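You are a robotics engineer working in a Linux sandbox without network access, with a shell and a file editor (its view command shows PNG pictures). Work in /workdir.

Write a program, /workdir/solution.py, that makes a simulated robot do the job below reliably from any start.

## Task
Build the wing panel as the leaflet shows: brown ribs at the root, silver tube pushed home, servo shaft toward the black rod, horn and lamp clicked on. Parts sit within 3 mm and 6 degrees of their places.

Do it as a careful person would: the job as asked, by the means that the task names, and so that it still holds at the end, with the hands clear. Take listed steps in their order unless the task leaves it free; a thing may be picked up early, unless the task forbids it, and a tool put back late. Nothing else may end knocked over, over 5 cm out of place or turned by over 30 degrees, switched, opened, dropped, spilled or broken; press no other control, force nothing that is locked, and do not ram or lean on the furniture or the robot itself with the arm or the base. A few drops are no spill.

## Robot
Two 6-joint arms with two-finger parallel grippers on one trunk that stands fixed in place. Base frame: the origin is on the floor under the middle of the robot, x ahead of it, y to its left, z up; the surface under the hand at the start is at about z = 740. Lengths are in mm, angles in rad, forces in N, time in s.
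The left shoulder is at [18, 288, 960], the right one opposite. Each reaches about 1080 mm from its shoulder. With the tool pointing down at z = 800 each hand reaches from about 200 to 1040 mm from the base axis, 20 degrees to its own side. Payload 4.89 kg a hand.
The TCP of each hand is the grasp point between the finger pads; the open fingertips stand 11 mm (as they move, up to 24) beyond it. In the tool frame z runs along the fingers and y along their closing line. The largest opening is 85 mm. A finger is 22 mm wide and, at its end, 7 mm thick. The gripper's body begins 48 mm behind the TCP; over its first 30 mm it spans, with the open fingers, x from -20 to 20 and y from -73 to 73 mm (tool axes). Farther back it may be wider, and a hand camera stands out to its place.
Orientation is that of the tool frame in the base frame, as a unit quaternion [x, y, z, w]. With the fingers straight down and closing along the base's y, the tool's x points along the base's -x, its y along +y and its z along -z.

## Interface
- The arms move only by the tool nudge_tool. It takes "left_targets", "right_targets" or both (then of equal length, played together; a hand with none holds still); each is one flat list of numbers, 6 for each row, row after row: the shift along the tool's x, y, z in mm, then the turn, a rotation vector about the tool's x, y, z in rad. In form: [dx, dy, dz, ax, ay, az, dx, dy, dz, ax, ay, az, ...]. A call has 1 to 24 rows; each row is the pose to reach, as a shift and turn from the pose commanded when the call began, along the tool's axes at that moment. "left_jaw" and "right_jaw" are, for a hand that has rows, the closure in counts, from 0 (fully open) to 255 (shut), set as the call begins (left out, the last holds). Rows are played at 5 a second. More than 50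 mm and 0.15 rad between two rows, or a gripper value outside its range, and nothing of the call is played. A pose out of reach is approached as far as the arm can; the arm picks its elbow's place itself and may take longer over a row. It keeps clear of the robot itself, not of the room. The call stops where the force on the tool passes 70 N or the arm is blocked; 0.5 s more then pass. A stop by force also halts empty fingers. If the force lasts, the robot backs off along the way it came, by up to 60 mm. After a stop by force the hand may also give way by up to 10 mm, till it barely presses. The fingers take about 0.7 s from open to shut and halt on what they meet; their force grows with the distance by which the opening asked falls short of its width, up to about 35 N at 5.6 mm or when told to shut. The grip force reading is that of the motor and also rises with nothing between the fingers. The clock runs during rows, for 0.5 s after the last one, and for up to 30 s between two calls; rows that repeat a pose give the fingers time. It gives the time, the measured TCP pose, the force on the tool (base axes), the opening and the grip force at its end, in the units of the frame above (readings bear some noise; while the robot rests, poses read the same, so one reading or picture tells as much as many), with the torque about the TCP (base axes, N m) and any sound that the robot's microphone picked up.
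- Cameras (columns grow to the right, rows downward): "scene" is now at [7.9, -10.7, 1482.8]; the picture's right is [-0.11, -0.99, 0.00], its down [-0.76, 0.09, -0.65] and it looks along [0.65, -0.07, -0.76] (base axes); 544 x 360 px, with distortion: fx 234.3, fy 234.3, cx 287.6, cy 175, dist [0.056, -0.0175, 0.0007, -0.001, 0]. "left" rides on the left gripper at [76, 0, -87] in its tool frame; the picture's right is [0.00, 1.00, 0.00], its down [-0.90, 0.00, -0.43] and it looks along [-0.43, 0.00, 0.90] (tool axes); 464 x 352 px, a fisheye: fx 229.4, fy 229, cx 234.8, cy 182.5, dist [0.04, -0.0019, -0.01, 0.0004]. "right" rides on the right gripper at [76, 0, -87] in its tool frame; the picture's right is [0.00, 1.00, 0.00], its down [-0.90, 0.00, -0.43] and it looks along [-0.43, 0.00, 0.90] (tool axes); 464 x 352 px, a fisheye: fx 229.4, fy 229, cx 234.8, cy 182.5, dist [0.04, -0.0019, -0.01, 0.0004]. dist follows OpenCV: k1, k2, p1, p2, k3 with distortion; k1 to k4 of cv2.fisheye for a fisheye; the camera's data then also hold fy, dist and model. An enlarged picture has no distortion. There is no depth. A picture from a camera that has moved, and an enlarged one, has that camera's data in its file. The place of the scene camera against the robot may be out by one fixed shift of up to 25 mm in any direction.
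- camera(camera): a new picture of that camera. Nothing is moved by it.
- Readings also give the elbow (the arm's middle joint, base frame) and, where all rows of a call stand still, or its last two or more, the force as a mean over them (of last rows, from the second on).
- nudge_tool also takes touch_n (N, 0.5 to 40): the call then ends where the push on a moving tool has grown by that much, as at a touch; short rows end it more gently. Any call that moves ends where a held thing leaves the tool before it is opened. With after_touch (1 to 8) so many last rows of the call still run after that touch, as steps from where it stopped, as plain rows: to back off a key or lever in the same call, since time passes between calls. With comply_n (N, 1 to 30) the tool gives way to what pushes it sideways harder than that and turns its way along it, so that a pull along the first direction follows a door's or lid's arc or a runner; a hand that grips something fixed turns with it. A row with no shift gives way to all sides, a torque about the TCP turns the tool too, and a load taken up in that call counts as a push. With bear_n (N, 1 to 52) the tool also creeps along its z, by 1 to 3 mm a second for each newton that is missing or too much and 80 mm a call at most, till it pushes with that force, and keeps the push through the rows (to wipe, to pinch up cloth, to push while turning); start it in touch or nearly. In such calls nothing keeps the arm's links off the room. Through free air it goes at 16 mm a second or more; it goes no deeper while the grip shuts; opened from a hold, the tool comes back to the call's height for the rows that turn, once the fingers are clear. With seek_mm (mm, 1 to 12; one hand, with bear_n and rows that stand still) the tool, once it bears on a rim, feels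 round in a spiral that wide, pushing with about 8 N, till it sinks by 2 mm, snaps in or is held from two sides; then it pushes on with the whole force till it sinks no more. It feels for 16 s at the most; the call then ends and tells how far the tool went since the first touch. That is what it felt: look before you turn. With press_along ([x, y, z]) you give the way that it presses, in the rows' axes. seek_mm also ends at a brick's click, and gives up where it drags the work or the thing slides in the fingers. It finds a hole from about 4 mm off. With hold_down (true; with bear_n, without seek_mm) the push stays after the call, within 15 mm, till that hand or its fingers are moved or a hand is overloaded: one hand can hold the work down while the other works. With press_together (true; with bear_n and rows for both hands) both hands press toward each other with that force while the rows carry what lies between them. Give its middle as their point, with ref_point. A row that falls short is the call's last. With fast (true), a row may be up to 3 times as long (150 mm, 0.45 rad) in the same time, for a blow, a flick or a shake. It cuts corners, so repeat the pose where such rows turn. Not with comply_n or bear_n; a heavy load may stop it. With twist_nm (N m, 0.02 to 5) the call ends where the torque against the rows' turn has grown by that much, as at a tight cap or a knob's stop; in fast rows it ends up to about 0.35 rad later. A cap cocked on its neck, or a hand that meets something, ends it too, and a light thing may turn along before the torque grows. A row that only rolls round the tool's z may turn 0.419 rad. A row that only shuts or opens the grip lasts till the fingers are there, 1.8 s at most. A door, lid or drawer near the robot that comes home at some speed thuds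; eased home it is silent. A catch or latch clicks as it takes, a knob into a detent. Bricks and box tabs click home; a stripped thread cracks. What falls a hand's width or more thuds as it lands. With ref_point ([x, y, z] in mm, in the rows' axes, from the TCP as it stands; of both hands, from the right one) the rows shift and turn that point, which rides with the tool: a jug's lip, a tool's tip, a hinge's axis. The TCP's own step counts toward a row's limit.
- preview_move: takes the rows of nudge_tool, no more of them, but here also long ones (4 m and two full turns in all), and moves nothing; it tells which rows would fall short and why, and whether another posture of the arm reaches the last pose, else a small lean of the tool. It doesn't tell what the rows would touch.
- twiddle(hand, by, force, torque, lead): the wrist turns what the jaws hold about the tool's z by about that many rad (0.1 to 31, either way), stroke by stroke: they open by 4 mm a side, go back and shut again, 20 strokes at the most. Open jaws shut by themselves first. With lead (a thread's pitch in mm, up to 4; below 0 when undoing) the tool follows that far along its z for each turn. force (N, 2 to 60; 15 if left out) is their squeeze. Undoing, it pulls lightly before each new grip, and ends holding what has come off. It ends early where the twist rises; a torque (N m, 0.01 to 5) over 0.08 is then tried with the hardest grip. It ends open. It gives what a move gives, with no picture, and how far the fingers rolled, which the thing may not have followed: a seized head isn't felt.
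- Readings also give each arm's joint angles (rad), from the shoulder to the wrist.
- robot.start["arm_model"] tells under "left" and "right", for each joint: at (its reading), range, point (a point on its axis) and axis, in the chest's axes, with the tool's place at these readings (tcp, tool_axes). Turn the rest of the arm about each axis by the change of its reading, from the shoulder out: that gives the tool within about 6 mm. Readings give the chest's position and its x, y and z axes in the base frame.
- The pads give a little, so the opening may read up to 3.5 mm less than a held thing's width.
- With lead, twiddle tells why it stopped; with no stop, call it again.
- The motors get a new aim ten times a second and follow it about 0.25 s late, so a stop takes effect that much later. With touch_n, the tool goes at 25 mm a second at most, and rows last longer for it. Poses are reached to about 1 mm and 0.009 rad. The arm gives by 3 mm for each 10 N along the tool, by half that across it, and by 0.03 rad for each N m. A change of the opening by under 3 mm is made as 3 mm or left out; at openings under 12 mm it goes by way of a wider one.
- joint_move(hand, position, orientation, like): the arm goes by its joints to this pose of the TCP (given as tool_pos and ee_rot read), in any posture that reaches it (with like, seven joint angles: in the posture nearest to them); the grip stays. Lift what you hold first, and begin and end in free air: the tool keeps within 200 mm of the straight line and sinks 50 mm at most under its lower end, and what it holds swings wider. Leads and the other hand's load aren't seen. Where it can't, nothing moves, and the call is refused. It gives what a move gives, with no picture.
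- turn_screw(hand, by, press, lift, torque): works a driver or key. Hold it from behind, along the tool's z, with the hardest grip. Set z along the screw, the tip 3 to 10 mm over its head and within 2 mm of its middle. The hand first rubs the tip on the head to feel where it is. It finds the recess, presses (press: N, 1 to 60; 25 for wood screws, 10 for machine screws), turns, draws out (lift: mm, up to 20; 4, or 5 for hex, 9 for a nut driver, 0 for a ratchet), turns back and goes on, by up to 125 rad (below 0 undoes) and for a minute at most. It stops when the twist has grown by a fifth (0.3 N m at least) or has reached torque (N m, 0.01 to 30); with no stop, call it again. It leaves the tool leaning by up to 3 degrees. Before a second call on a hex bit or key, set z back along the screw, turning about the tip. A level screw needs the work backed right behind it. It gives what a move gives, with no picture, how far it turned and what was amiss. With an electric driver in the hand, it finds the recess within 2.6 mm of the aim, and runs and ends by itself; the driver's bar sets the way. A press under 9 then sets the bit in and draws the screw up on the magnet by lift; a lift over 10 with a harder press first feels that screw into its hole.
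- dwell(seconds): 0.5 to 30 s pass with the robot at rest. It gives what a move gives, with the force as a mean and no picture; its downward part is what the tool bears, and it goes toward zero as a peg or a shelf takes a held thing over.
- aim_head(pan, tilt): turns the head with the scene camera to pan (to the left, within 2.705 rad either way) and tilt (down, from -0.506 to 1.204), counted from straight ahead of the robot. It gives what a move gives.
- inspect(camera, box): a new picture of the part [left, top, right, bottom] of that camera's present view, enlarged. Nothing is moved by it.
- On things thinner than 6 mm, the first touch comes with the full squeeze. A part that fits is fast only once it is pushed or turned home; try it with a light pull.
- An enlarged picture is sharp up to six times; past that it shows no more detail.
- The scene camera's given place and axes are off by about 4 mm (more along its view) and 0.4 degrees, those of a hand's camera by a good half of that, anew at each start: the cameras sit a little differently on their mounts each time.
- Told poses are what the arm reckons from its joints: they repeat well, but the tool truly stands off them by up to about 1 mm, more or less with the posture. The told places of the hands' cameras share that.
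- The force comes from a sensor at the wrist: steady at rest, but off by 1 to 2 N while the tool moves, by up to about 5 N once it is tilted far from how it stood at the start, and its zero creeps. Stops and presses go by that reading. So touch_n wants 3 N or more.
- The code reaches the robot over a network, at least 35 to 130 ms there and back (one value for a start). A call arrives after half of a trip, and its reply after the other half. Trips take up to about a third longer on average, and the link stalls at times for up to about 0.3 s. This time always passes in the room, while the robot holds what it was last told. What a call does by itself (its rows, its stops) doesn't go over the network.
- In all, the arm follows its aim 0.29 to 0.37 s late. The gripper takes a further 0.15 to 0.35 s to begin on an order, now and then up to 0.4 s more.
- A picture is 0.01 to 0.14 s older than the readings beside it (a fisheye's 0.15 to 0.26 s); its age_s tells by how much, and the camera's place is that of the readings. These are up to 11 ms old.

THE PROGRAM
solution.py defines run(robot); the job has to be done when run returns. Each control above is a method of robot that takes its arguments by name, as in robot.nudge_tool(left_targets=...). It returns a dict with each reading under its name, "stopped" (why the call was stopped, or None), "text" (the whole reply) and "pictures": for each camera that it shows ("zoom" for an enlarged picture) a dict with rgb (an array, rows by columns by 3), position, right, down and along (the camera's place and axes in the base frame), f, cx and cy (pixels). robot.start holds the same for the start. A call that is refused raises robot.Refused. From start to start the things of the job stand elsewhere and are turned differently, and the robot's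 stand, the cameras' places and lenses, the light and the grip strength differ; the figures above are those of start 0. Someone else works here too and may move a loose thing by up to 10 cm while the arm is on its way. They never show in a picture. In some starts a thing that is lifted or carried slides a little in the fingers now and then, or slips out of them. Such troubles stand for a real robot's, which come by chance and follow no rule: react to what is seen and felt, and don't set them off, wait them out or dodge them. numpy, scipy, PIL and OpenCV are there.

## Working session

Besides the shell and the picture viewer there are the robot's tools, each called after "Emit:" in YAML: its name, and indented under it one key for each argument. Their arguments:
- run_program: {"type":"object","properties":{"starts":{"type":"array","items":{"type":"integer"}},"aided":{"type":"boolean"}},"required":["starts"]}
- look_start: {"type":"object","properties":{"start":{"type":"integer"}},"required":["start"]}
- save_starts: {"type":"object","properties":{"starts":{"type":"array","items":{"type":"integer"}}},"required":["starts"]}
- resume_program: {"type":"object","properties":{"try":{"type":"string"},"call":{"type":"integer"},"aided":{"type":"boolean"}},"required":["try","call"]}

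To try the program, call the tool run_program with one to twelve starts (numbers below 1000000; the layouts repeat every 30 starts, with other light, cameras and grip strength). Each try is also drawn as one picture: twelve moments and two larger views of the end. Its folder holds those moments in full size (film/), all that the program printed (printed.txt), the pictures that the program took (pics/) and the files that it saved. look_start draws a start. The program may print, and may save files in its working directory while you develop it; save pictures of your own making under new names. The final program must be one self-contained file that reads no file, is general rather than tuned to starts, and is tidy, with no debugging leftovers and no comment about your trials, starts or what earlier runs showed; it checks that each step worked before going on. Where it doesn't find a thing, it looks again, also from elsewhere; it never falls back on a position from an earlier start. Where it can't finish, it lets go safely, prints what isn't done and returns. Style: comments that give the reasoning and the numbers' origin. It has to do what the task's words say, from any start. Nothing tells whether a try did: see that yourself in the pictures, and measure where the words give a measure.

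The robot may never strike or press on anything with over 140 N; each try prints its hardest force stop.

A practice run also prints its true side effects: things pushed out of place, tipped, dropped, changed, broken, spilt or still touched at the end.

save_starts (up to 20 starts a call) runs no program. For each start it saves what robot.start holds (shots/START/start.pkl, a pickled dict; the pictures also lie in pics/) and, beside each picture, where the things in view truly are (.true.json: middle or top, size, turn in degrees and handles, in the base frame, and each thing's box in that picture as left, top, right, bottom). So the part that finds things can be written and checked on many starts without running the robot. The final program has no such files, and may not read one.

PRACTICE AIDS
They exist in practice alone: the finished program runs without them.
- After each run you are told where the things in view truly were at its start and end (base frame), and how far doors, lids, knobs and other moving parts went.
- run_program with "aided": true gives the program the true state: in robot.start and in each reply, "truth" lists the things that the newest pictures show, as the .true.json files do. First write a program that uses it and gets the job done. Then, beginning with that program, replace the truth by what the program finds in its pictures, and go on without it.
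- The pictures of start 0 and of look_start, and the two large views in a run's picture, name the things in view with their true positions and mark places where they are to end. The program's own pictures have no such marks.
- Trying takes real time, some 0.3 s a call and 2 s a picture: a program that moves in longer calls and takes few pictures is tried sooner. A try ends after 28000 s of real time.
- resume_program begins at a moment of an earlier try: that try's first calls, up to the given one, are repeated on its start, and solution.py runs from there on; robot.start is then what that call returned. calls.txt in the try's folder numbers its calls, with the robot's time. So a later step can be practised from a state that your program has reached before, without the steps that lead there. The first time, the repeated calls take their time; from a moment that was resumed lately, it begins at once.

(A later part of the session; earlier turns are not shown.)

View /tmp/m.png

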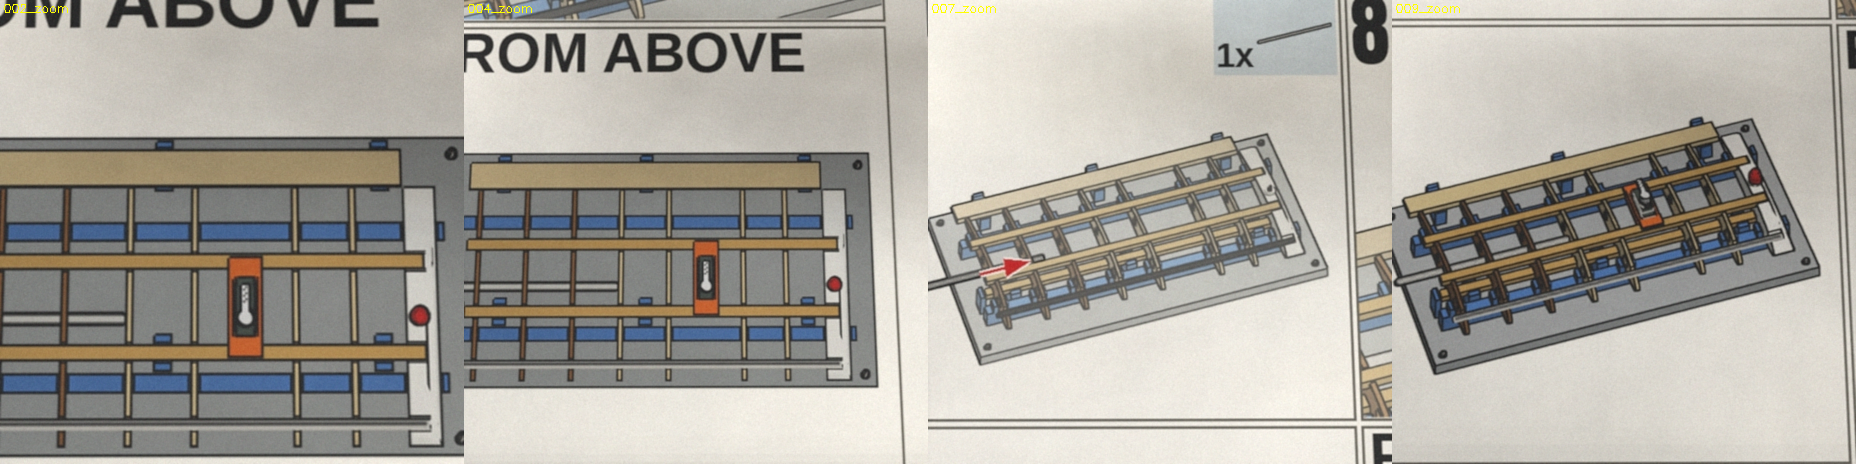

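```bash
cd /workdir; ls; ls dev; cat dev/xlib.py; echo ------; cat dev/v1.py; echo -----; cat dev/mont.py; echo ----; cat solution.py | tail -50
```

```text
dev
pics
runs
shots
solution.py
start0
mont.py
parfit.py
v1.py
xlib.py
import numpy as np, cv2, math, pickle
from scipy.spatial.transform import Rotation as Rot
def down(yaw=0.0):
    "tool straight down; yaw 0 = default"
    return Rot.from_euler('z',yaw).as_matrix()@np.diag([-1.,1.,-1.])
class Arm:
    def __init__(s,robot,side):
        s.r=robot; s.side=side; s.read(robot.start); s.p=s.mp.copy(); s.R=s.mR.copy()
    def read(s,o):
        s.o=o
        s.mp=np.array(o[s.side+'_tool_pos'],float); s.mR=Rot.from_quat(o[s.side+'_ee_rot']).as_matrix()
        s.f=np.array(o[s.side+'_wrist_force']); s.w=o[s.side+'_width']
    def goto(s,p,R=None,jaw=None,step=45,astep=0.14,hold=0,**kw):
        p=np.array(p,float); R=s.R if R is None else R
        while True:
            d=s.R.T@(p-s.p); rv=Rot.from_matrix(s.R.T@R).as_rotvec()
            n=max(1,int(math.ceil(max(np.linalg.norm(d)/step,np.linalg.norm(rv)/astep))))
            m=min(n,24-hold)
            rows=[np.r_[d,rv]*(i+1)/n for i in range(m)]
            rows+= [rows[-1]]*hold
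            a={s.side+'_targets':[float(x) for x in np.ravel(rows)]}
            if jaw is not None: a[s.side+'_jaw']=jaw
            o=s.r.nudge_tool(**a,**kw); s.read(o)
            s.p=s.p+s.R@rows[-1][:3]; s.R=s.R@Rot.from_rotvec(rows[-1][3:]).as_matrix()
            if o['stopped']:
                print('stopped',o['stopped']); s.p=s.mp.copy(); s.R=s.mR.copy(); return o
            if np.linalg.norm(s.mp-s.p)>4: print("fell short",s.p.round(),s.mp,o["text"][:200]); s.p=s.mp.copy(); s.R=s.mR.copy(); return o
            if m==n: return o
def project(cam,P):
    P=np.atleast_2d(np.array(P,float))-cam['position']
    x,y,z=P@cam['right'],P@cam['down'],P@cam['along']
    if cam.get('model')=='fisheye':
        r=np.hypot(x,y)+1e-12; t=np.arctan2(r,z); k=cam['dist']
        td=t*(1+k[0]*t**2+k[1]*t**4+k[2]*t**6+k[3]*t**8)
        u,v=x/r*td,y/r*td
    else:
        u,v=x/z,y/z
        if cam.get('model')=='radial':
            k1,k2,p1,p2,k3=cam['dist']; r2=u*u+v*v; g=1+k1*r2+k2*r2**2+k3*r2**3
            u,v=u*g+2*p1*u*v+p2*(r2+2*u*u), v*g+p1*(r2+2*v*v)+2*p2*u*v
    return np.c_[cam['cx']+cam['f']*u, cam['cy']+cam.get('fy',cam['f'])*v]
def rays(cam,uv):
    uv=np.atleast_2d(np.array(uv,float))
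    u=(uv[:,0]-cam['cx'])/cam['f']; v=(uv[:,1]-cam['cy'])/cam.get('fy',cam['f'])
    if cam.get('model')=='fisheye':
        td=np.hypot(u,v)+1e-12; t=td.copy(); k=cam['dist']
        for _ in range(10): t=td/(1+k[0]*t**2+k[1]*t**4+k[2]*t**6+k[3]*t**8)
        x,y,z=u/td*np.sin(t),v/td*np.sin(t),np.cos(t)
    else:
        x,y=u.copy(),v.copy()
        if cam.get('model')=='radial':
            k1,k2,p1,p2,k3=cam['dist']
            for _ in range(10):
                r2=x*x+y*y; g=1+k1*r2+k2*r2**2+k3*r2**3
                x,y=(u-2*p1*x*y-p2*(r2+2*x*x))/g,(v-p1*(r2+2*y*y)-2*p2*x*y)/g
        z=np.ones_like(x)
    d=np.outer(x,cam['right'])+np.outer(y,cam['down'])+np.outer(z,cam['along'])
    return d/np.linalg.norm(d,axis=1)[:,None]
def onz(cam,uv,z):
    d=rays(cam,uv); c=np.array(cam['position'],float)
    return c+d*((z-c[2])/d[:,2])[:,None]
def load(path):
    import json
    c=json.load(open(path+'.json'))
    for k in ['position','right','down','along','dist']:
        if k in c: c[k]=np.array(c[k],float)
    c['rgb']=cv2.imread(path+'.png')[:,:,::-1].copy()
    return c
def tri(obs):
    A=np.zeros((3,3)); b=np.zeros(3)
    for cam,uv in obs:
        d=rays(cam,uv)[0]; M=np.eye(3)-np.outer(d,d); A+=M; b+=M@cam['position']
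    return np.linalg.solve(A,b)
CAM_T=np.array([76.,0,-87]); CAM_R=np.array([[0,1,0],[-0.902,0,-0.4317],[-0.4317,0,0.902]]).T
def cam_pose(eye,target,right):
    "tool pose that puts the hand camera at eye looking at target"
    a=np.array(target,float)-eye; a/=np.linalg.norm(a)
    r=np.array(right,float); r-=a*(r@a); r/=np.linalg.norm(r)
    C=np.c_[r,np.cross(a,r),a]; R=C@CAM_R.T
    R=Rot.from_matrix(R).as_matrix()
    return np.array(eye,float)-R@CAM_T,R
def look(arm,target,dist,elev,azim,half=40,vpix=120):
    "put the hand camera at dist from target, seen from azim (deg; 180 = from robot), target at image row vpix"
    target=np.array(target,float); e,a=np.radians([elev,azim])
    u=np.array([np.cos(e)*np.cos(a),np.cos(e)*np.sin(a),np.sin(e)])
    eye=target+dist*u
    right=np.array([np.sin(a),-np.cos(a),0])
    al=Rot.from_rotvec(-right*(182-vpix)/229).as_matrix()@(-u)
    p,R=cam_pose(eye,eye+al,right)
    return p,R
def snap(robot,side,half=40,u=235,v=120):
    o=robot.inspect(camera=side,box=[u-half,max(0,v-half),u+half,v+half]); return o
------
import math
import cv2
import numpy as np
from scipy.spatial import ConvexHull
from scipy.spatial.transform import Rotation

def rotvec(v): return Rotation.from_rotvec(v).as_matrix()
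def frame(position=(0,0,0), yaw=0.0):
    T=np.eye(4); T[:3,:3]=rotvec([0,0,yaw]); T[:3,3]=position; return T
def twist(v):
    T=np.eye(4); T[:3,:3]=rotvec(v[3:6]); T[:3,3]=v[:3]; return T
def carry(T,P): return np.asarray(P,float)@T[:3,:3].T+T[:3,3]
inv=np.linalg.inv
def box(x,y,z): return np.array([(a,b,c) for a in x for b in y for c in z],float)
def prism_x(profile,x): return np.array([(a,b,c) for a in x for b,c in profile],float)
def prism_y(profile,y): return np.array([(a,b,c) for b in y for a,c in profile],float)
def lathe(rings,at=(0,0),sides=24):
    a=np.arange(sides)*2*np.pi/sides
    return np.vstack([np.c_[at[0]+r*np.cos(a),at[1]+r*np.sin(a),np.full(sides,z)] for r,z in rings])

class Shape:
    def __init__(self,solids,spacing=2.0):
        self.solids=solids; self.planes=[]; rows=[]; self.src=[]
        for si,corners in enumerate(solids):
            hull=ConvexHull(corners); n=hull.equations[:,:3]
            self.planes.append(np.unique(hull.equations.round(5),axis=0))
            for a,others in enumerate(hull.neighbors):
                for k,b in enumerate(others):
                    if b>a and n[a]@n[b]<0.9999:
                        i,j=np.delete(hull.simplices[a],k); p,q=corners[i],corners[j]
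                        L=np.linalg.norm(q-p); m=max(1,int(L/spacing))
                        for t in (np.arange(m)+0.5)/m:
                            rows.append(np.r_[p+t*(q-p),(q-p)/L,n[a],n[b]]); self.src.append((si,i,j,t))
        rows=np.array(rows); P,A,B=rows[:,:3],rows[:,6:9],rows[:,9:12]
        real=~(self.inside(P+0.1*A-0.03*B)|self.inside(P+0.1*B-0.03*A))
        self.src=[s for s,r in zip(self.src,real) if r]
        self.points,self.along,self.face_a,self.face_b=np.hsplit(rows[real],4)
    def inside(self,P):
        out=np.zeros(len(P),bool)
        for pl in self.planes: out|=(P@pl[:,:3].T+pl[:,3]<0).all(1)
        return out
    def hides(self,P,eye):
        out=np.zeros(len(P),bool)
        for pl in self.planes:
            a=P@pl[:,:3].T+pl[:,3]+0.05; b=pl[:,:3]@eye+pl[:,3]+0.05
            with np.errstate(divide='ignore',invalid='ignore'): t=a/(a-b)
            enter=np.where(a>0,np.where(b>0,2,t),0).max(1); leave=np.where((a<=0)&(b>0),t,1).min(1)
            out|=enter<leave
        return out
    def visible(self,eye):
        v=eye-self.points; v/=np.linalg.norm(v,axis=1)[:,None]
        a,b=(v*self.face_a).sum(1),(v*self.face_b).sum(1)
        sharp=(self.face_a*self.face_b).sum(1)<0.8
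        outline=a*b<0
        ok=outline|(sharp&(a>0)&(b>0))
        idx=np.flatnonzero(ok); idx=idx[~self.hides(self.points[idx],eye)]
        return idx,outline[idx]

class Picture:
    def __init__(self,d):
        self.d=d; self.rgb=np.asarray(d['rgb'])
        self.told=np.eye(4); self.told[:3,:3]=Rotation.from_matrix(np.c_[d['right'],d['down'],d['along']]).as_matrix(); self.told[:3,3]=d['position']
        self.pose=self.told.copy()
        self.f,self.c=d['f'],np.array([d['cx'],d['cy']])
        self.soft=cv2.GaussianBlur(self.rgb.astype(np.float32),(0,0),0.8)
    def pixels(self,P,pose=None):
        Q=carry(inv(self.pose if pose is None else pose),P)
        return self.c+self.f*Q[...,:2]/Q[...,2:]
    def sample(self,uv,img=None):
        uv=uv.astype(np.float32)
        return cv2.remap(self.soft if img is None else img,uv[...,0],uv[...,1],cv2.INTER_LINEAR,borderMode=cv2.BORDER_REPLICATE)
    def holds(self,uv,m=3):
        h,w=self.rgb.shape[:2]
        return (uv[...,0]>m)&(uv[...,0]<w-1-m)&(uv[...,1]>m)&(uv[...,1]<h-1-m)

def match(pic,shape,T,reach,floor=2.0,outline_only=False):
    idx,outl=shape.visible(carry(inv(T),pic.pose[:3,3]))
    if outline_only: idx=idx[outl]
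    P=carry(T,shape.points[idx]); uv=pic.pixels(P)
    d=pic.pixels(carry(T,shape.points[idx]+0.5*shape.along[idx]))-uv
    ok=pic.holds(uv); idx,uv,d=idx[ok],uv[ok],d[ok]
    if not len(idx): return idx,uv,d,np.zeros(0)
    d/=np.linalg.norm(d,axis=1)[:,None]+1e-9; n=np.c_[-d[:,1],d[:,0]]
    s=np.arange(-reach-1,reach+1.01,0.5)
    prof=sum(pic.sample(uv[:,None]+s[None,:,None]*n[:,None]+k*d[:,None]) for k in(-1.5,0,1.5))/3
    g=np.linalg.norm(prof[:,2:]-prof[:,:-2],axis=2); s=s[1:-1]
    peak=np.zeros_like(g); peak[:,1:-1]=g[:,1:-1]*((g[:,1:-1]>=g[:,:-2])&(g[:,1:-1]>g[:,2:]))
    k=np.argmax(peak*np.exp(-0.5*(s/(0.7*reach))**2),1).clip(1,len(s)-2); r=np.arange(len(k))
    a,b,c=g[r,k-1],g[r,k],g[r,k+1]
    off=s[k]+0.25*(a-c)/np.minimum(a-2*b+c,-1e-6)
    ok=peak[r,k]>floor
    return idx[ok],(uv+off[:,None]*n)[ok],n[ok],b[ok]

def draw(pic,shape,T,scale=2,im=None,col=(255,0,255)):
    if im is None: im=cv2.resize(pic.rgb[:,:,::-1],None,fx=scale,fy=scale,interpolation=cv2.INTER_CUBIC)
    idx,_=shape.visible(carry(inv(T),pic.pose[:3,3]))
    for u,v in pic.pixels(carry(T,shape.points[idx])):
        if abs(u)<5000 and abs(v)<5000: cv2.circle(im,(int(((u+.5)*scale-.5)*8),int(((v+.5)*scale-.5)*8)),8,col,-1,cv2.LINE_AA,3)
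    return im
def tile(ims,cols,out='/tmp/m.png',rot=True):
    if rot: ims=[i[::-1,::-1] for i in ims]
    h=max(i.shape[0] for i in ims); w=max(i.shape[1] for i in ims); rows=(len(ims)+cols-1)//cols
    M=np.zeros((rows*h,cols*w,3),np.uint8)
    for k,i in enumerate(ims): M[k//cols*h:k//cols*h+i.shape[0],k%cols*w:k%cols*w+i.shape[1]]=i
    cv2.imwrite(out,M)
-----
import sys,cv2,numpy as np
# usage: mont.py out cols [rot] files...
out=sys.argv[1]; cols=int(sys.argv[2]); fs=sys.argv[3:]
rot=False; sc=1.0
while fs[0] in('rot',) or fs[0].startswith('s='):
    if fs[0]=='rot': rot=True
    else: sc=float(fs[0][2:])
    fs=fs[1:]
ims=[cv2.imread(f) for f in fs]
if rot: ims=[i[::-1,::-1].copy() for i in ims]
if sc!=1: ims=[cv2.resize(i,None,fx=sc,fy=sc,interpolation=cv2.INTER_CUBIC if sc>1 else cv2.INTER_AREA) for i in ims]
h=max(i.shape[0] for i in ims); w=max(i.shape[1] for i in ims)
rows=(len(ims)+cols-1)//cols
M=np.zeros((rows*h,cols*w,3),np.uint8)
for k,i in enumerate(ims):
    i=i.copy(); cv2.putText(i,fs[k].split('/')[-1][:-4],(3,12),0,0.4,(0,255,255),1)
    M[k//cols*h:k//cols*h+i.shape[0],k%cols*w:k%cols*w+i.shape[1]]=i
cv2.imwrite(out,M)
----
        if k in c: c[k]=np.array(c[k],float)
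    c['rgb']=cv2.imread(path+'.png')[:,:,::-1].copy()
    return c
def tri(obs):
    A=np.zeros((3,3)); b=np.zeros(3)
    for cam,uv in obs:
        d=rays(cam,uv)[0]; M=np.eye(3)-np.outer(d,d); A+=M; b+=M@cam['position']
    return np.linalg.solve(A,b)
CAM_T=np.array([76.,0,-87]); CAM_R=np.array([[0,1,0],[-0.902,0,-0.4317],[-0.4317,0,0.902]]).T
def cam_pose(eye,target,right):
    "tool pose that puts the hand camera at eye looking at target"
    a=np.array(target,float)-eye; a/=np.linalg.norm(a)
    r=np.array(right,float); r-=a*(r@a); r/=np.linalg.norm(r)
    C=np.c_[r,np.cross(a,r),a]; R=C@CAM_R.T
    R=Rot.from_matrix(R).as_matrix()
    return np.array(eye,float)-R@CAM_T,R
def look(arm,target,dist,elev,azim,half=40,vpix=120):
    "put the hand camera at dist from target, seen from azim (deg; 180 = from robot), target at image row vpix"
    target=np.array(target,float); e,a=np.radians([elev,azim])
    u=np.array([np.cos(e)*np.cos(a),np.cos(e)*np.sin(a),np.sin(e)])
    eye=target+dist*u
    right=np.array([np.sin(a),-np.cos(a),0])
    al=Rot.from_rotvec(-right*(182-vpix)/229).as_matrix()@(-u)
    p,R=cam_pose(eye,eye+al,right)
    return p,R
def snap(robot,side,half=40,u=235,v=120):
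    o=robot.inspect(camera=side,box=[u-half,max(0,v-half),u+half,v+half]); return o
def run(robot):
    L=Arm(robot,'left'); Rr=Arm(robot,'right')
    def v(arm,t,d,el,az,half=40):
        p,R=look(arm,t,d,el,az)
        o=arm.goto(p,R,hold=2); 
        o=snap(robot,arm.side,half)
    s0=abs(robot.start['left_tool_pos'][0]-546.1)<1
    if s0:
        v(Rr,[975,-245,792],170,35,187,45)
        v(Rr,[975,-245,792],170,35,187,60)
        v(Rr,[1010,-140,855],200,35,187,55)
        v(Rr,[962,-140,790],190,35,187,55)
    tilt=Rot.from_euler('y',0.0).as_matrix()
    L.goto([480,620,1080],down(0.3)); Rr.goto([480,-620,1080],down(-0.3))
    print(L.mp,Rr.mp)
    o=robot.aim_head(pan=0.0,tilt=0.8); print(o['pictures'].keys())
    o=robot.camera(camera='scene'); c=o['pictures']['scene']
    for y in (420,60,-330):
        u,w=project(c,[680,y,750])[0]; h=c['f']*0.27
        robot.inspect(camera='scene',box=[int(u-h),int(w-h*.66),int(u+h),int(w+h*.66)])
    L.goto([680,330,1040],down()@Rot.from_euler('y',0.15).as_matrix()); robot.inspect(camera='left',box=[65,0,405,250])
    L.goto([480,620,1080],down(0.3));
    Rr.goto([680,-300,1040],down()@Rot.from_euler('y',0.15).as_matrix()); robot.inspect(camera='right',box=[65,0,405,250])
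```

```bash
cd /workdir; cat dev/parfit.py; ls /tmp/*.py; ls runs; ls runs/010_start0/pics; cat /tmp/jig.py
```

```text
import sys; sys.path.insert(0,'/workdir/dev')
from xlib import load
from v1 import *
np.set_printoptions(precision=2,suppress=True,linewidth=160)
def parfit(make,par,free,pics,groups,eyes,reaches=(12,8,5,3,2,2),free_eye=True,spacing=2.0,posefn=None,verbose=True):
    """make(par)->solids; pose from par x,y,z,yaw; eyes: dict group->6vec"""
    posefn=posefn or (lambda q,g: frame([q['x'],q['y'],q['z']],q['yaw']))
    gs=sorted(eyes) if free_eye else []
    for reach in reaches:
        sh=Shape(make(par),spacing); src=np.array(sh.src); si,ii,jj=src[:,:3].T.astype(int); tt=src[:,3:]
        offs=np.r_[0,np.cumsum([len(s) for s in sh.solids])]
        M=[]
        for p,g in zip(pics,groups):
            p.pose=p.told@twist(eyes[g]); M.append(match(p,sh,posefn(par,g),reach))
        def res(v):
            q=dict(par); q.update(zip(free,v[:len(free)])); e=dict(eyes)
            for k,g in enumerate(gs): e[g]=v[len(free)+6*k:len(free)+6*k+6]
            V=np.vstack(make(q)); P=V[offs[si]+ii]*(1-tt)+V[offs[si]+jj]*tt
            return np.concatenate([((p.pixels(carry(posefn(q,g),P[m[0]]),p.told@twist(e[g]))-m[1])*m[2]).sum(1) for p,g,m in zip(pics,groups,M)])
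        v=np.r_[[par[k] for k in free],*[eyes[g] for g in gs]]
        for it in range(4):
            r=res(v); J=np.array([(res(v+1e-5*e)-r)/1e-5 for e in np.eye(len(v))]).T
            w=1/(1+(r/(0.25*reach))**2)
            H=J.T@(J*w[:,None])+np.eye(len(v))*0.05
            v=v-np.linalg.solve(H,J.T@(w*r))
        par.update(zip(free,v[:len(free)]))
        for k,g in enumerate(gs): eyes[g]=v[len(free)+6*k:len(free)+6*k+6]
    if verbose:
        print('n',len(r),'med',np.median(abs(r)).round(2),'per pic',[np.median(abs(x)).round(2) if len(x) else 0 for x in np.split(r,np.cumsum([len(m[0]) for m in M])[:-1])])
        print({k:round(float(par[k]),4 if 'yaw' in k else 2) for k in free})
        for g in gs: print(g,eyes[g][:3],np.degrees(eyes[g][3:]),list(eyes[g].round(5)))
    for p,g in zip(pics,groups): p.pose=p.told@twist(eyes[g])
    return Shape(make(par),spacing)
def PP(r,*ns,s=0): return [Picture(load(f'/workdir/runs/{r:03d}_start{s}/pics/{n:03d}_zoom')) for n in ns]
/tmp/jig.py
/tmp/parts.py
/tmp/parts2.py
/tmp/parts3.py
/tmp/t.py
002_start1
003_start0
004_start0
005_start0
006_start0
007_start0
008_start0
009_start0
010_start0
010_start10
010_start14
010_start17
010_start18
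010_start6
000_left.json
000_left.png
000_right.json
000_right.png
000_scene.json
000_scene.png
002_zoom.json
002_zoom.png
004_zoom.json
004_zoom.png
007_zoom.json
007_zoom.png
009_zoom.json
009_zoom.png
014_scene.json
014_scene.png
015_zoom.json
015_zoom.png
016_zoom.json
016_zoom.png
017_zoom.json
017_zoom.png
019_zoom.json
019_zoom.png
023_zoom.json
023_zoom.png
import sys; sys.path.insert(0,'dev')
from parfit import *
def make(q):
    S=[]
    def post(c,g,w,z0,z1,ch,cz,sg): return [(c+sg*g,z0),(c+sg*w,z0),(c+sg*w,z1),(c+sg*(g+ch),z1),(c+sg*g,z1-cz)]
    for cx in (q['cf'],q['cr']):
        x=(cx-q['cw'],cx+q['cw'])
        S.append(box(x,(q['c0'],q['c1']),(q['zp'],q['zb'])))
        for y in [0]+[q[f's{i}'] for i in range(1,7)]:
            for sg in(1,-1): S.append(prism_x(post(y,q['g'],q['w'],q['zb'],q['zt'],q['ch'],q['cz'],sg),x))
        for sg in(1,-1): S.append(prism_x(post(q['ty'],q['tg'],q['tw'],q['zb'],q['zt'],q['ch'],q['cz'],sg),x))
    for y in (q['d0'],q['d1'],q['d2']):
        yy=(y-q['dw'],y+q['dw'])
        S.append(box((-q['sw'],q['sw']),yy,(q['zp'],q['zb'])))
        for sg in(1,-1): S.append(prism_y(post(0,q['sg'],q['sw'],q['zb'],q['sz'],q['sch'],q['scz'],sg),yy))
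        S.append(box((q['r0'],q['r1']),yy,(q['zp'],q['rzb'])))
        S.append(prism_y(post(0,q['r2'],q['r1'],q['rzb'],q['rz'],q['sch'],q['scz'],1),yy))
    S.append(prism_x(post(0,q['e0'],q['e1'],q['zp'],q['ez'],q['sch'],q['scz'],1),(-q['ew'],q['ew'])))
    S.append(box((q['p0'],q['p1']),(q['p2'],q['p3']),(740,q['zp'])))
    return S
par=dict(x=717,y=116.3,z=0,yaw=0,cf=-20,cr=80,cw=6,c0=-356,c1=16,zp=748,zb=766,zt=776,g=2.5,w=8.5,ch=1.5,cz=3,
 s1=-45,s2=-90,s3=-135,s4=-180,s5=-250,s6=-290,ty=-338,tg=11.5,tw=17.5,d0=-22.5,d1=-157.5,d2=-308,dw=6,sw=12.3,sg=5.3,sz=773,sch=1.5,scz=3,
 r0=108,r1=141,rzb=766,r2=134,rz=773,e0=12,e1=18,ez=774,ew=8,p0=-67.5,p1=142.5,p2=-375,p3=35)
Lp=PP(7,21,23,25,28,30,33,37,40,42,45,47,49,54,56)+PP(6,7,9,12,14,16,19); Rp=PP(7,85,88,90,93)+PP(6,32)
eyes={'L':np.zeros(6),'R':np.zeros(6)}
par.update(xR=0,yR=0,zR=0,yawR=0)
pf=lambda q,g: frame([q['x'],q['y'],q['z']],q['yaw']) if g=='L' else frame([q['x']+q['xR'],q['y']+q['yR'],q['z']+q['zR']],q['yaw']+q['yawR'])
G=['L']*len(Lp)+['R']*len(Rp)
parfit(make,par,['x','y','z','yaw','xR','yR','zR','yawR'],Lp+Rp,G,eyes,reaches=(14,10,6,4),posefn=pf)
sh=parfit(make,par,[k for k in par if k!='zp'],Lp+Rp,G,eyes,reaches=(6,4,3,2),posefn=pf)
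tile([draw(p,sh,pf(par,'L'),1.3) for p in [Lp[0],Lp[6],Lp[7],Lp[13],Lp[14],Lp[19]]],3)
```

```bash
cd /workdir; cp /tmp/jig.py dev/m_jig.py; cp /tmp/parts.py dev/m_parts.py; cp /tmp/parts2.py dev/m_parts2.py; cp /tmp/parts3.py dev/m_parts3.py; cat /tmp/parts.py /tmp/parts2.py /tmp/parts3.py; python dev/mont.py /tmp/m.png 2 s=2 runs/010_start0/pics/002_zoom.png runs/010_start0/pics/004_zoom.png runs/010_start0/pics/007_zoom.png runs/010_start0/pics/009_zoom.png; ls runs/010_start6/pics
```

```text
import sys; sys.path.insert(0,'dev')
from parfit import *
eyes={'L':np.array([-0.359,3.045,1.829,-0.00023,0.00067,-0.00331]),'R':np.array([-0.4716,2.498,-1.34,-0.00005,-0.00271,0.00644])}
ims=[]
def go(make,par,pics,g,show,fixed=(),first=(20,14,8,5),sp=1.0):
    G=[g]*len(pics)
    parfit(make,par,['x','y','yaw'],pics,G,eyes,reaches=first,free_eye=False,spacing=sp,verbose=False)
    sh=parfit(make,par,[k for k in par if k not in fixed],pics,G,eyes,reaches=(10,7,5,3,3),free_eye=False,spacing=sp)
    for i in show: ims.append(draw(pics[i],sh,frame([par['x'],par['y'],par['z']],par['yaw']),1))
def mount(q):
    w=(-q['w'],q['w'])
    return [box((-q['l'],-q['li']),w,(0,q['h'])),box((q['li'],q['l']),w,(0,q['h'])),box((-q['li'],q['li']),(q['wi'],q['w']),(0,q['h'])),box((-q['li'],q['li']),(-q['w'],-q['wi']),(0,q['h'])),
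      box((-q['e'],-q['f0']),w,(q['h'],q['h1'])),box((q['l'],q['e']),w,(q['g0'],q['g1'])),box((-q['li'],-q['lp']),(-q['wi'],q['wi']),(0,q['hp'])),box((q['lp'],q['li']),(-q['wi'],q['wi']),(0,q['hp']))]
go(mount,dict(x=640,y=220,z=739.7,yaw=np.pi,w=11.5,l=24.5,li=19.8,h=13,wi=7,e=33,f0=21.5,h1=15,g0=5.3,g1=7.3,lp=14.5,hp=11),PP(9,12,15,18,20,23),'L',[0,2,3],('z',))
def servo(q):
    w=(-q['w'],q['w'])
    return [box((-q['l'],q['l']),w,(0,q['h'])),box((-q['t'],q['t']),w,(q['t0'],q['t1'])),lathe([(q['rb'],q['h']),(q['rb'],q['hb'])],(q['s'],0)),lathe([(q['rs'],q['hb']),(q['rs'],q['h1']),(q['r2'],q['h2'])],(q['s'],0),16),lathe([(q['rc'],q['h']),(q['rc'],q['hc'])],(q['c'],0),16)]
go(servo,dict(x=784,y=216,z=739.7,yaw=np.radians(16),w=6.5,l=14,h=25,t=19.5,t0=18,t1=20,rb=6.3,hb=28,s=-7,rs=2.4,h1=32.5,r2=1.5,h2=34,rc=2.8,hc=27.5,c=1.5),PP(7,59,61)+PP(6,21,23),'L',[0,2,3],('z',))
def horn(q): return [lathe([(q['r'],0),(q['r'],q['h'])]),box((0,q['l']),(-q['w'],q['w']),(q['a0'],q['a1']))]
go(horn,dict(x=530.5,y=218.5,z=739.7,yaw=np.radians(70),r=5.5,h=9,l=22,w=3,a0=6.5,a1=9),PP(7,64,66,69),'L',[0,1,2],('z',))
def lamp(q): return [lathe([(q['r'],0),(q['r'],q['h0']),(q['r1'],q['h1']),(q['r2'],q['h2'])])]
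go(lamp,dict(x=507,y=-263,z=738.5,yaw=0,r=6.5,h0=11,r1=5.3,h1=15,r2=2.5,h2=17.5),PP(7,80,83),'R',[1],('yaw',))
def strip(q): return [prism_x([(-q['w'],0),(q['w'],0),(q['w'],q['h1']),(-q['w'],q['h0'])],(-168,168))]
go(strip,dict(x=678,y=401,z=753.7,yaw=np.radians(-3),w=12.5,h0=6,h1=2),PP(9,25,28)+PP(7,71,74)+PP(6,28),'L',[0],())
def tube(q): return [lathe([(q['r1'],-q['l']),(q['r'],-q['l']+q['c']),(q['r'],q['l']-q['c']),(q['r1'],q['l'])])[:,[2,0,1]]]
go(tube,dict(x=675,y=322,z=758,yaw=np.radians(-3),r=4,r1=2.5,l=92.5,c=3),PP(9,30)+PP(7,71,74)+PP(6,28),'L',[0],())
tile(ims,4)
import sys; sys.path.insert(0,'dev')
from parfit import *
eyes={'L':np.array([-0.359,3.045,1.829,-0.00023,0.00067,-0.00331]),'R':np.array([-0.4716,2.498,-1.34,-0.00005,-0.00271,0.00644])}
ims=[]
def go(make,par,pics,g,show,fixed=(),first=(20,14,8,5),sp=1.0):
    G=[g]*len(pics)
    parfit(make,par,['x','y','yaw'],pics,G,eyes,reaches=first,free_eye=False,spacing=sp,verbose=False)
    sh=parfit(make,par,[k for k in par if k not in fixed],pics,G,eyes,reaches=(10,7,5,3,3),free_eye=False,spacing=sp)
    for i in show: ims.append(draw(pics[i],sh,frame([par['x'],par['y'],par['z']],par['yaw']),1))

def horn(q): return [lathe([(q['r'],0),(q['r'],q['h'])]),box((4,q['l']),(-q['w'],q['w']),(q['a0'],q['h']-0.3))]
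go(horn,dict(x=534.7,y=219,z=739.7,yaw=np.radians(68),r=5.5,h=9.5,l=22,w=3,a0=7),PP(7,64,66,69),'L',[0,1,2],('z',))
def lamp(q): return [lathe([(q['r'],0),(q['r'],10),(q['r1'],12.5),(q['r2'],15),(2,q['h2'])])]
go(lamp,dict(x=507.2,y=-263,z=738.9,yaw=0,r=6.5,r1=6,r2=4.5,h2=16.5),PP(7,80,83),'R',[1],('yaw',))
TOP=[(0,9.2),(1.8,13),(5,16.6),(9.4,19.4),(18.5,22.9),(25,25),(40,27.3),(53.5,28),(66.5,28),(80,27),(95,25),(113.4,21.3),(126.5,18.7),(170,6.4)]
BOT=[(0,9.2),(1.8,5.7),(6,3.2),(14,1.2),(25,0.3),(40,0),(170,0)]
def slab(c0,c1,top=None):
    cs=sorted({c0,c1,*[c for c,_ in TOP+BOT if c0<c<c1]})
    return [(c-85,np.interp(c,*zip(*BOT))) for c in cs]+[(c-85,np.interp(c,*zip(*TOP)) if top is None else top) for c in cs]
def tip(q):
    S=[prism_y(slab(*a),(q['ym'],q['yi'])) for a in[(0,10.7),(10.7,17.3,15.2),(17.3,54.7),(54.7,65.3,22),(65.3,114.7),(114.7,125.3,14.3),(125.3,170)]]
    pr=np.array(slab(0,170))
    S.append(np.vstack([prism_y(pr,(q['ym'],)),prism_y(np.c_[pr[:,0]*q['kx']+q['dx'],pr[:,1]*q['kz']],(q['yo'],))]))
    S.append(lathe([(q['rs'],22),(q['rs'],q['hs'])],(q['px'],q['py'])))
    S.append(lathe([(q['rp'],q['hs']),(q['rp'],q['h1']),(q['r2'],q['h2'])],(q['px'],q['py']),12))
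    return S
go(tip,dict(x=756,y=-569,z=738.8,yaw=np.radians(14),ym=-3,yi=11,yo=-11,kx=0.98,dx=0,kz=0.7,rs=7,hs=27.5,px=3,py=1,rp=2,h1=32.5,r2=1.2,h2=34),PP(9,67,70,72,77,80),'R',[0,1,2,3,4],('z','yi'),first=(14,8,5))
pics=PP(9,75,80)
for p in pics: p.pose=p.told@twist(eyes['R'])
def rib(q): return [prism_y(slab(*a),(-2,2)) for a in[(0,10.7),(10.7,17.3,15.2),(17.3,54.7),(54.7,65.3,22),(65.3,114.7),(114.7,125.3,14.3),(125.3,170)]]
par=dict(x=752,y=-486,z=744,yaw=np.radians(-3)); sh=parfit(rib,par,['x','y','z','yaw'],pics+PP(9,72),['R']*3,eyes,reaches=(14,8,5,3),free_eye=False)
T=frame([par['x'],par['y'],par['z']],par['yaw']); p=pics[0]
X,Z=np.meshgrid(np.arange(-35,23,1/8),np.arange(35,-23,-1/8)); im=p.sample(p.pixels(carry(T,np.dstack([X,X*0-2,Z]))),p.rgb)[:,:,::-1].copy()
cv2.circle(im,((82-85+35)*8,(35-14)*8),36,(255,0,255),1); cv2.line(im,(0,35*8),(464,35*8),(255,0,255)); cv2.line(im,(80,0),(80,464),(255,0,255))
ims.append(im[::-1,::-1])
tile(ims,5)
import sys; sys.path.insert(0,'dev')
from parfit import *
eyes={'L':np.array([-0.359,3.045,1.829,-0.00023,0.00067,-0.00331]),'R':np.array([-0.4716,2.498,-1.34,-0.00005,-0.00271,0.00644])}
ims=[]
def go(make,par,pics,g,show,fixed=(),first=(20,14,8,5),sp=1.0):
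    G=[g]*len(pics)
    parfit(make,par,['x','y','yaw'],pics,G,eyes,reaches=first,free_eye=False,spacing=sp,verbose=False)
    sh=parfit(make,par,[k for k in par if k not in fixed],pics,G,eyes,reaches=(10,7,5,3,3),free_eye=False,spacing=sp)
    for i in show: ims.append(draw(pics[i],sh,frame([par['x'],par['y'],par['z']],par['yaw']),1))

TOP=[(0,9.2),(1.8,13),(5,16.6),(9.4,19.4),(18.5,22.9),(25,25),(40,27.3),(53.5,28),(66.5,28),(80,27),(95,25),(113.4,21.3),(126.5,18.7),(170,6.4)]
BOT=[(0,9.2),(1.8,5.7),(6,3.2),(14,1.2),(25,0.3),(40,0),(170,0)]
def slab(c0,c1,top=None):
    cs=sorted({c0,c1,*[c for c,_ in TOP+BOT if c0<c<c1]})
    return [(c-85,np.interp(c,*zip(*BOT))) for c in cs]+[(c-85,np.interp(c,*zip(*TOP)) if top is None else top) for c in cs]
def tip(q):
    S=[prism_y(slab(*a),(q['ym'],q['yi'])) for a in[(0,10.7),(10.7,17.3,15.2),(17.3,54.7),(54.7,65.3,22),(65.3,114.7),(114.7,125.3,14.3),(125.3,170)]]
    pr=np.array(slab(0,170))
    S.append(np.vstack([prism_y(pr,(q['ym'],)),prism_y(np.c_[pr[:,0]*q['kx']+q['dx'],pr[:,1]*q['kz']],(q['yo'],))]))
    S.append(lathe([(q['rs'],22),(q['rs'],q['hs'])],(q['px'],q['py'])))
    S.append(lathe([(q['rp'],q['hs']),(q['rp'],q['h1']),(q['r2'],q['h2'])],(q['px'],q['py']),12))
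    return S
go(tip,dict(x=756.5,y=-570.4,z=739.1,yaw=np.radians(14),ym=-3,yi=11,yo=-11,kx=1,dx=0,kz=0.82,rs=7,hs=27.5,px=-0.3,py=2.2,rp=2,h1=32.5,r2=1.2,h2=34),PP(9,67,70,72,77,80),'R',[1,2,3,4],('z','yi','kx','dx'),first=(14,8,5))

tile(ims,4)
from xlib import tri,onz
def fix(c,e):
    p=Picture(c); T=p.told@twist(e); c=dict(c); c['right'],c['down'],c['along']=T[:3,:3].T; c['position']=T[:3,3]; return c
A=fix(load('runs/009_start0/pics/077_zoom'),eyes['R']); B=fix(load('runs/009_start0/pics/080_zoom'),eyes['R'])
P=tri([(A,(463-(978-788)/.85,463-(1402-1182)/.85)),(B,(463-(1353-1182)/.85,463-(1351-1182)/.85))]); print('peg top',carry(inv(frame([756.5,-570.4,739.1],0.2384)),P))
l1=fix(load('runs/004_start0/pics/014_zoom'),eyes['L']); l2=fix(load('runs/004_start0/pics/006_zoom'),eyes['L']); l3=fix(load('runs/004_start0/pics/011_zoom'),eyes['L']); l4=fix(load('runs/004_start0/pics/003_zoom'),eyes['L'])
from xlib import rays
bl=onz(l2,[[463-194,463-(1239-928)]],742)[0]; br=onz(l4,[[463-(1612-1392),463-(1118-928)]],742)[0]; print(bl,br,np.linalg.norm(bl-br))
u=(br-bl)/np.linalg.norm(br-bl)
for cam,uv,b in((l1,(463-207,463-37),bl),(l3,(463-(1540-1392),463-43),br)):
    d=rays(cam,[uv])[0]; t=((b-cam['position'])@u)/(d@u); print(cam['position']+t*d-b)
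000_left.json
000_left.png
000_right.json
000_right.png
000_scene.json
000_scene.png
005_scene.json
005_scene.png
006_zoom.json
006_zoom.png
007_zoom.json
007_zoom.png
008_zoom.json
008_zoom.png
010_zoom.json
010_zoom.png
014_zoom.json
014_zoom.png
```

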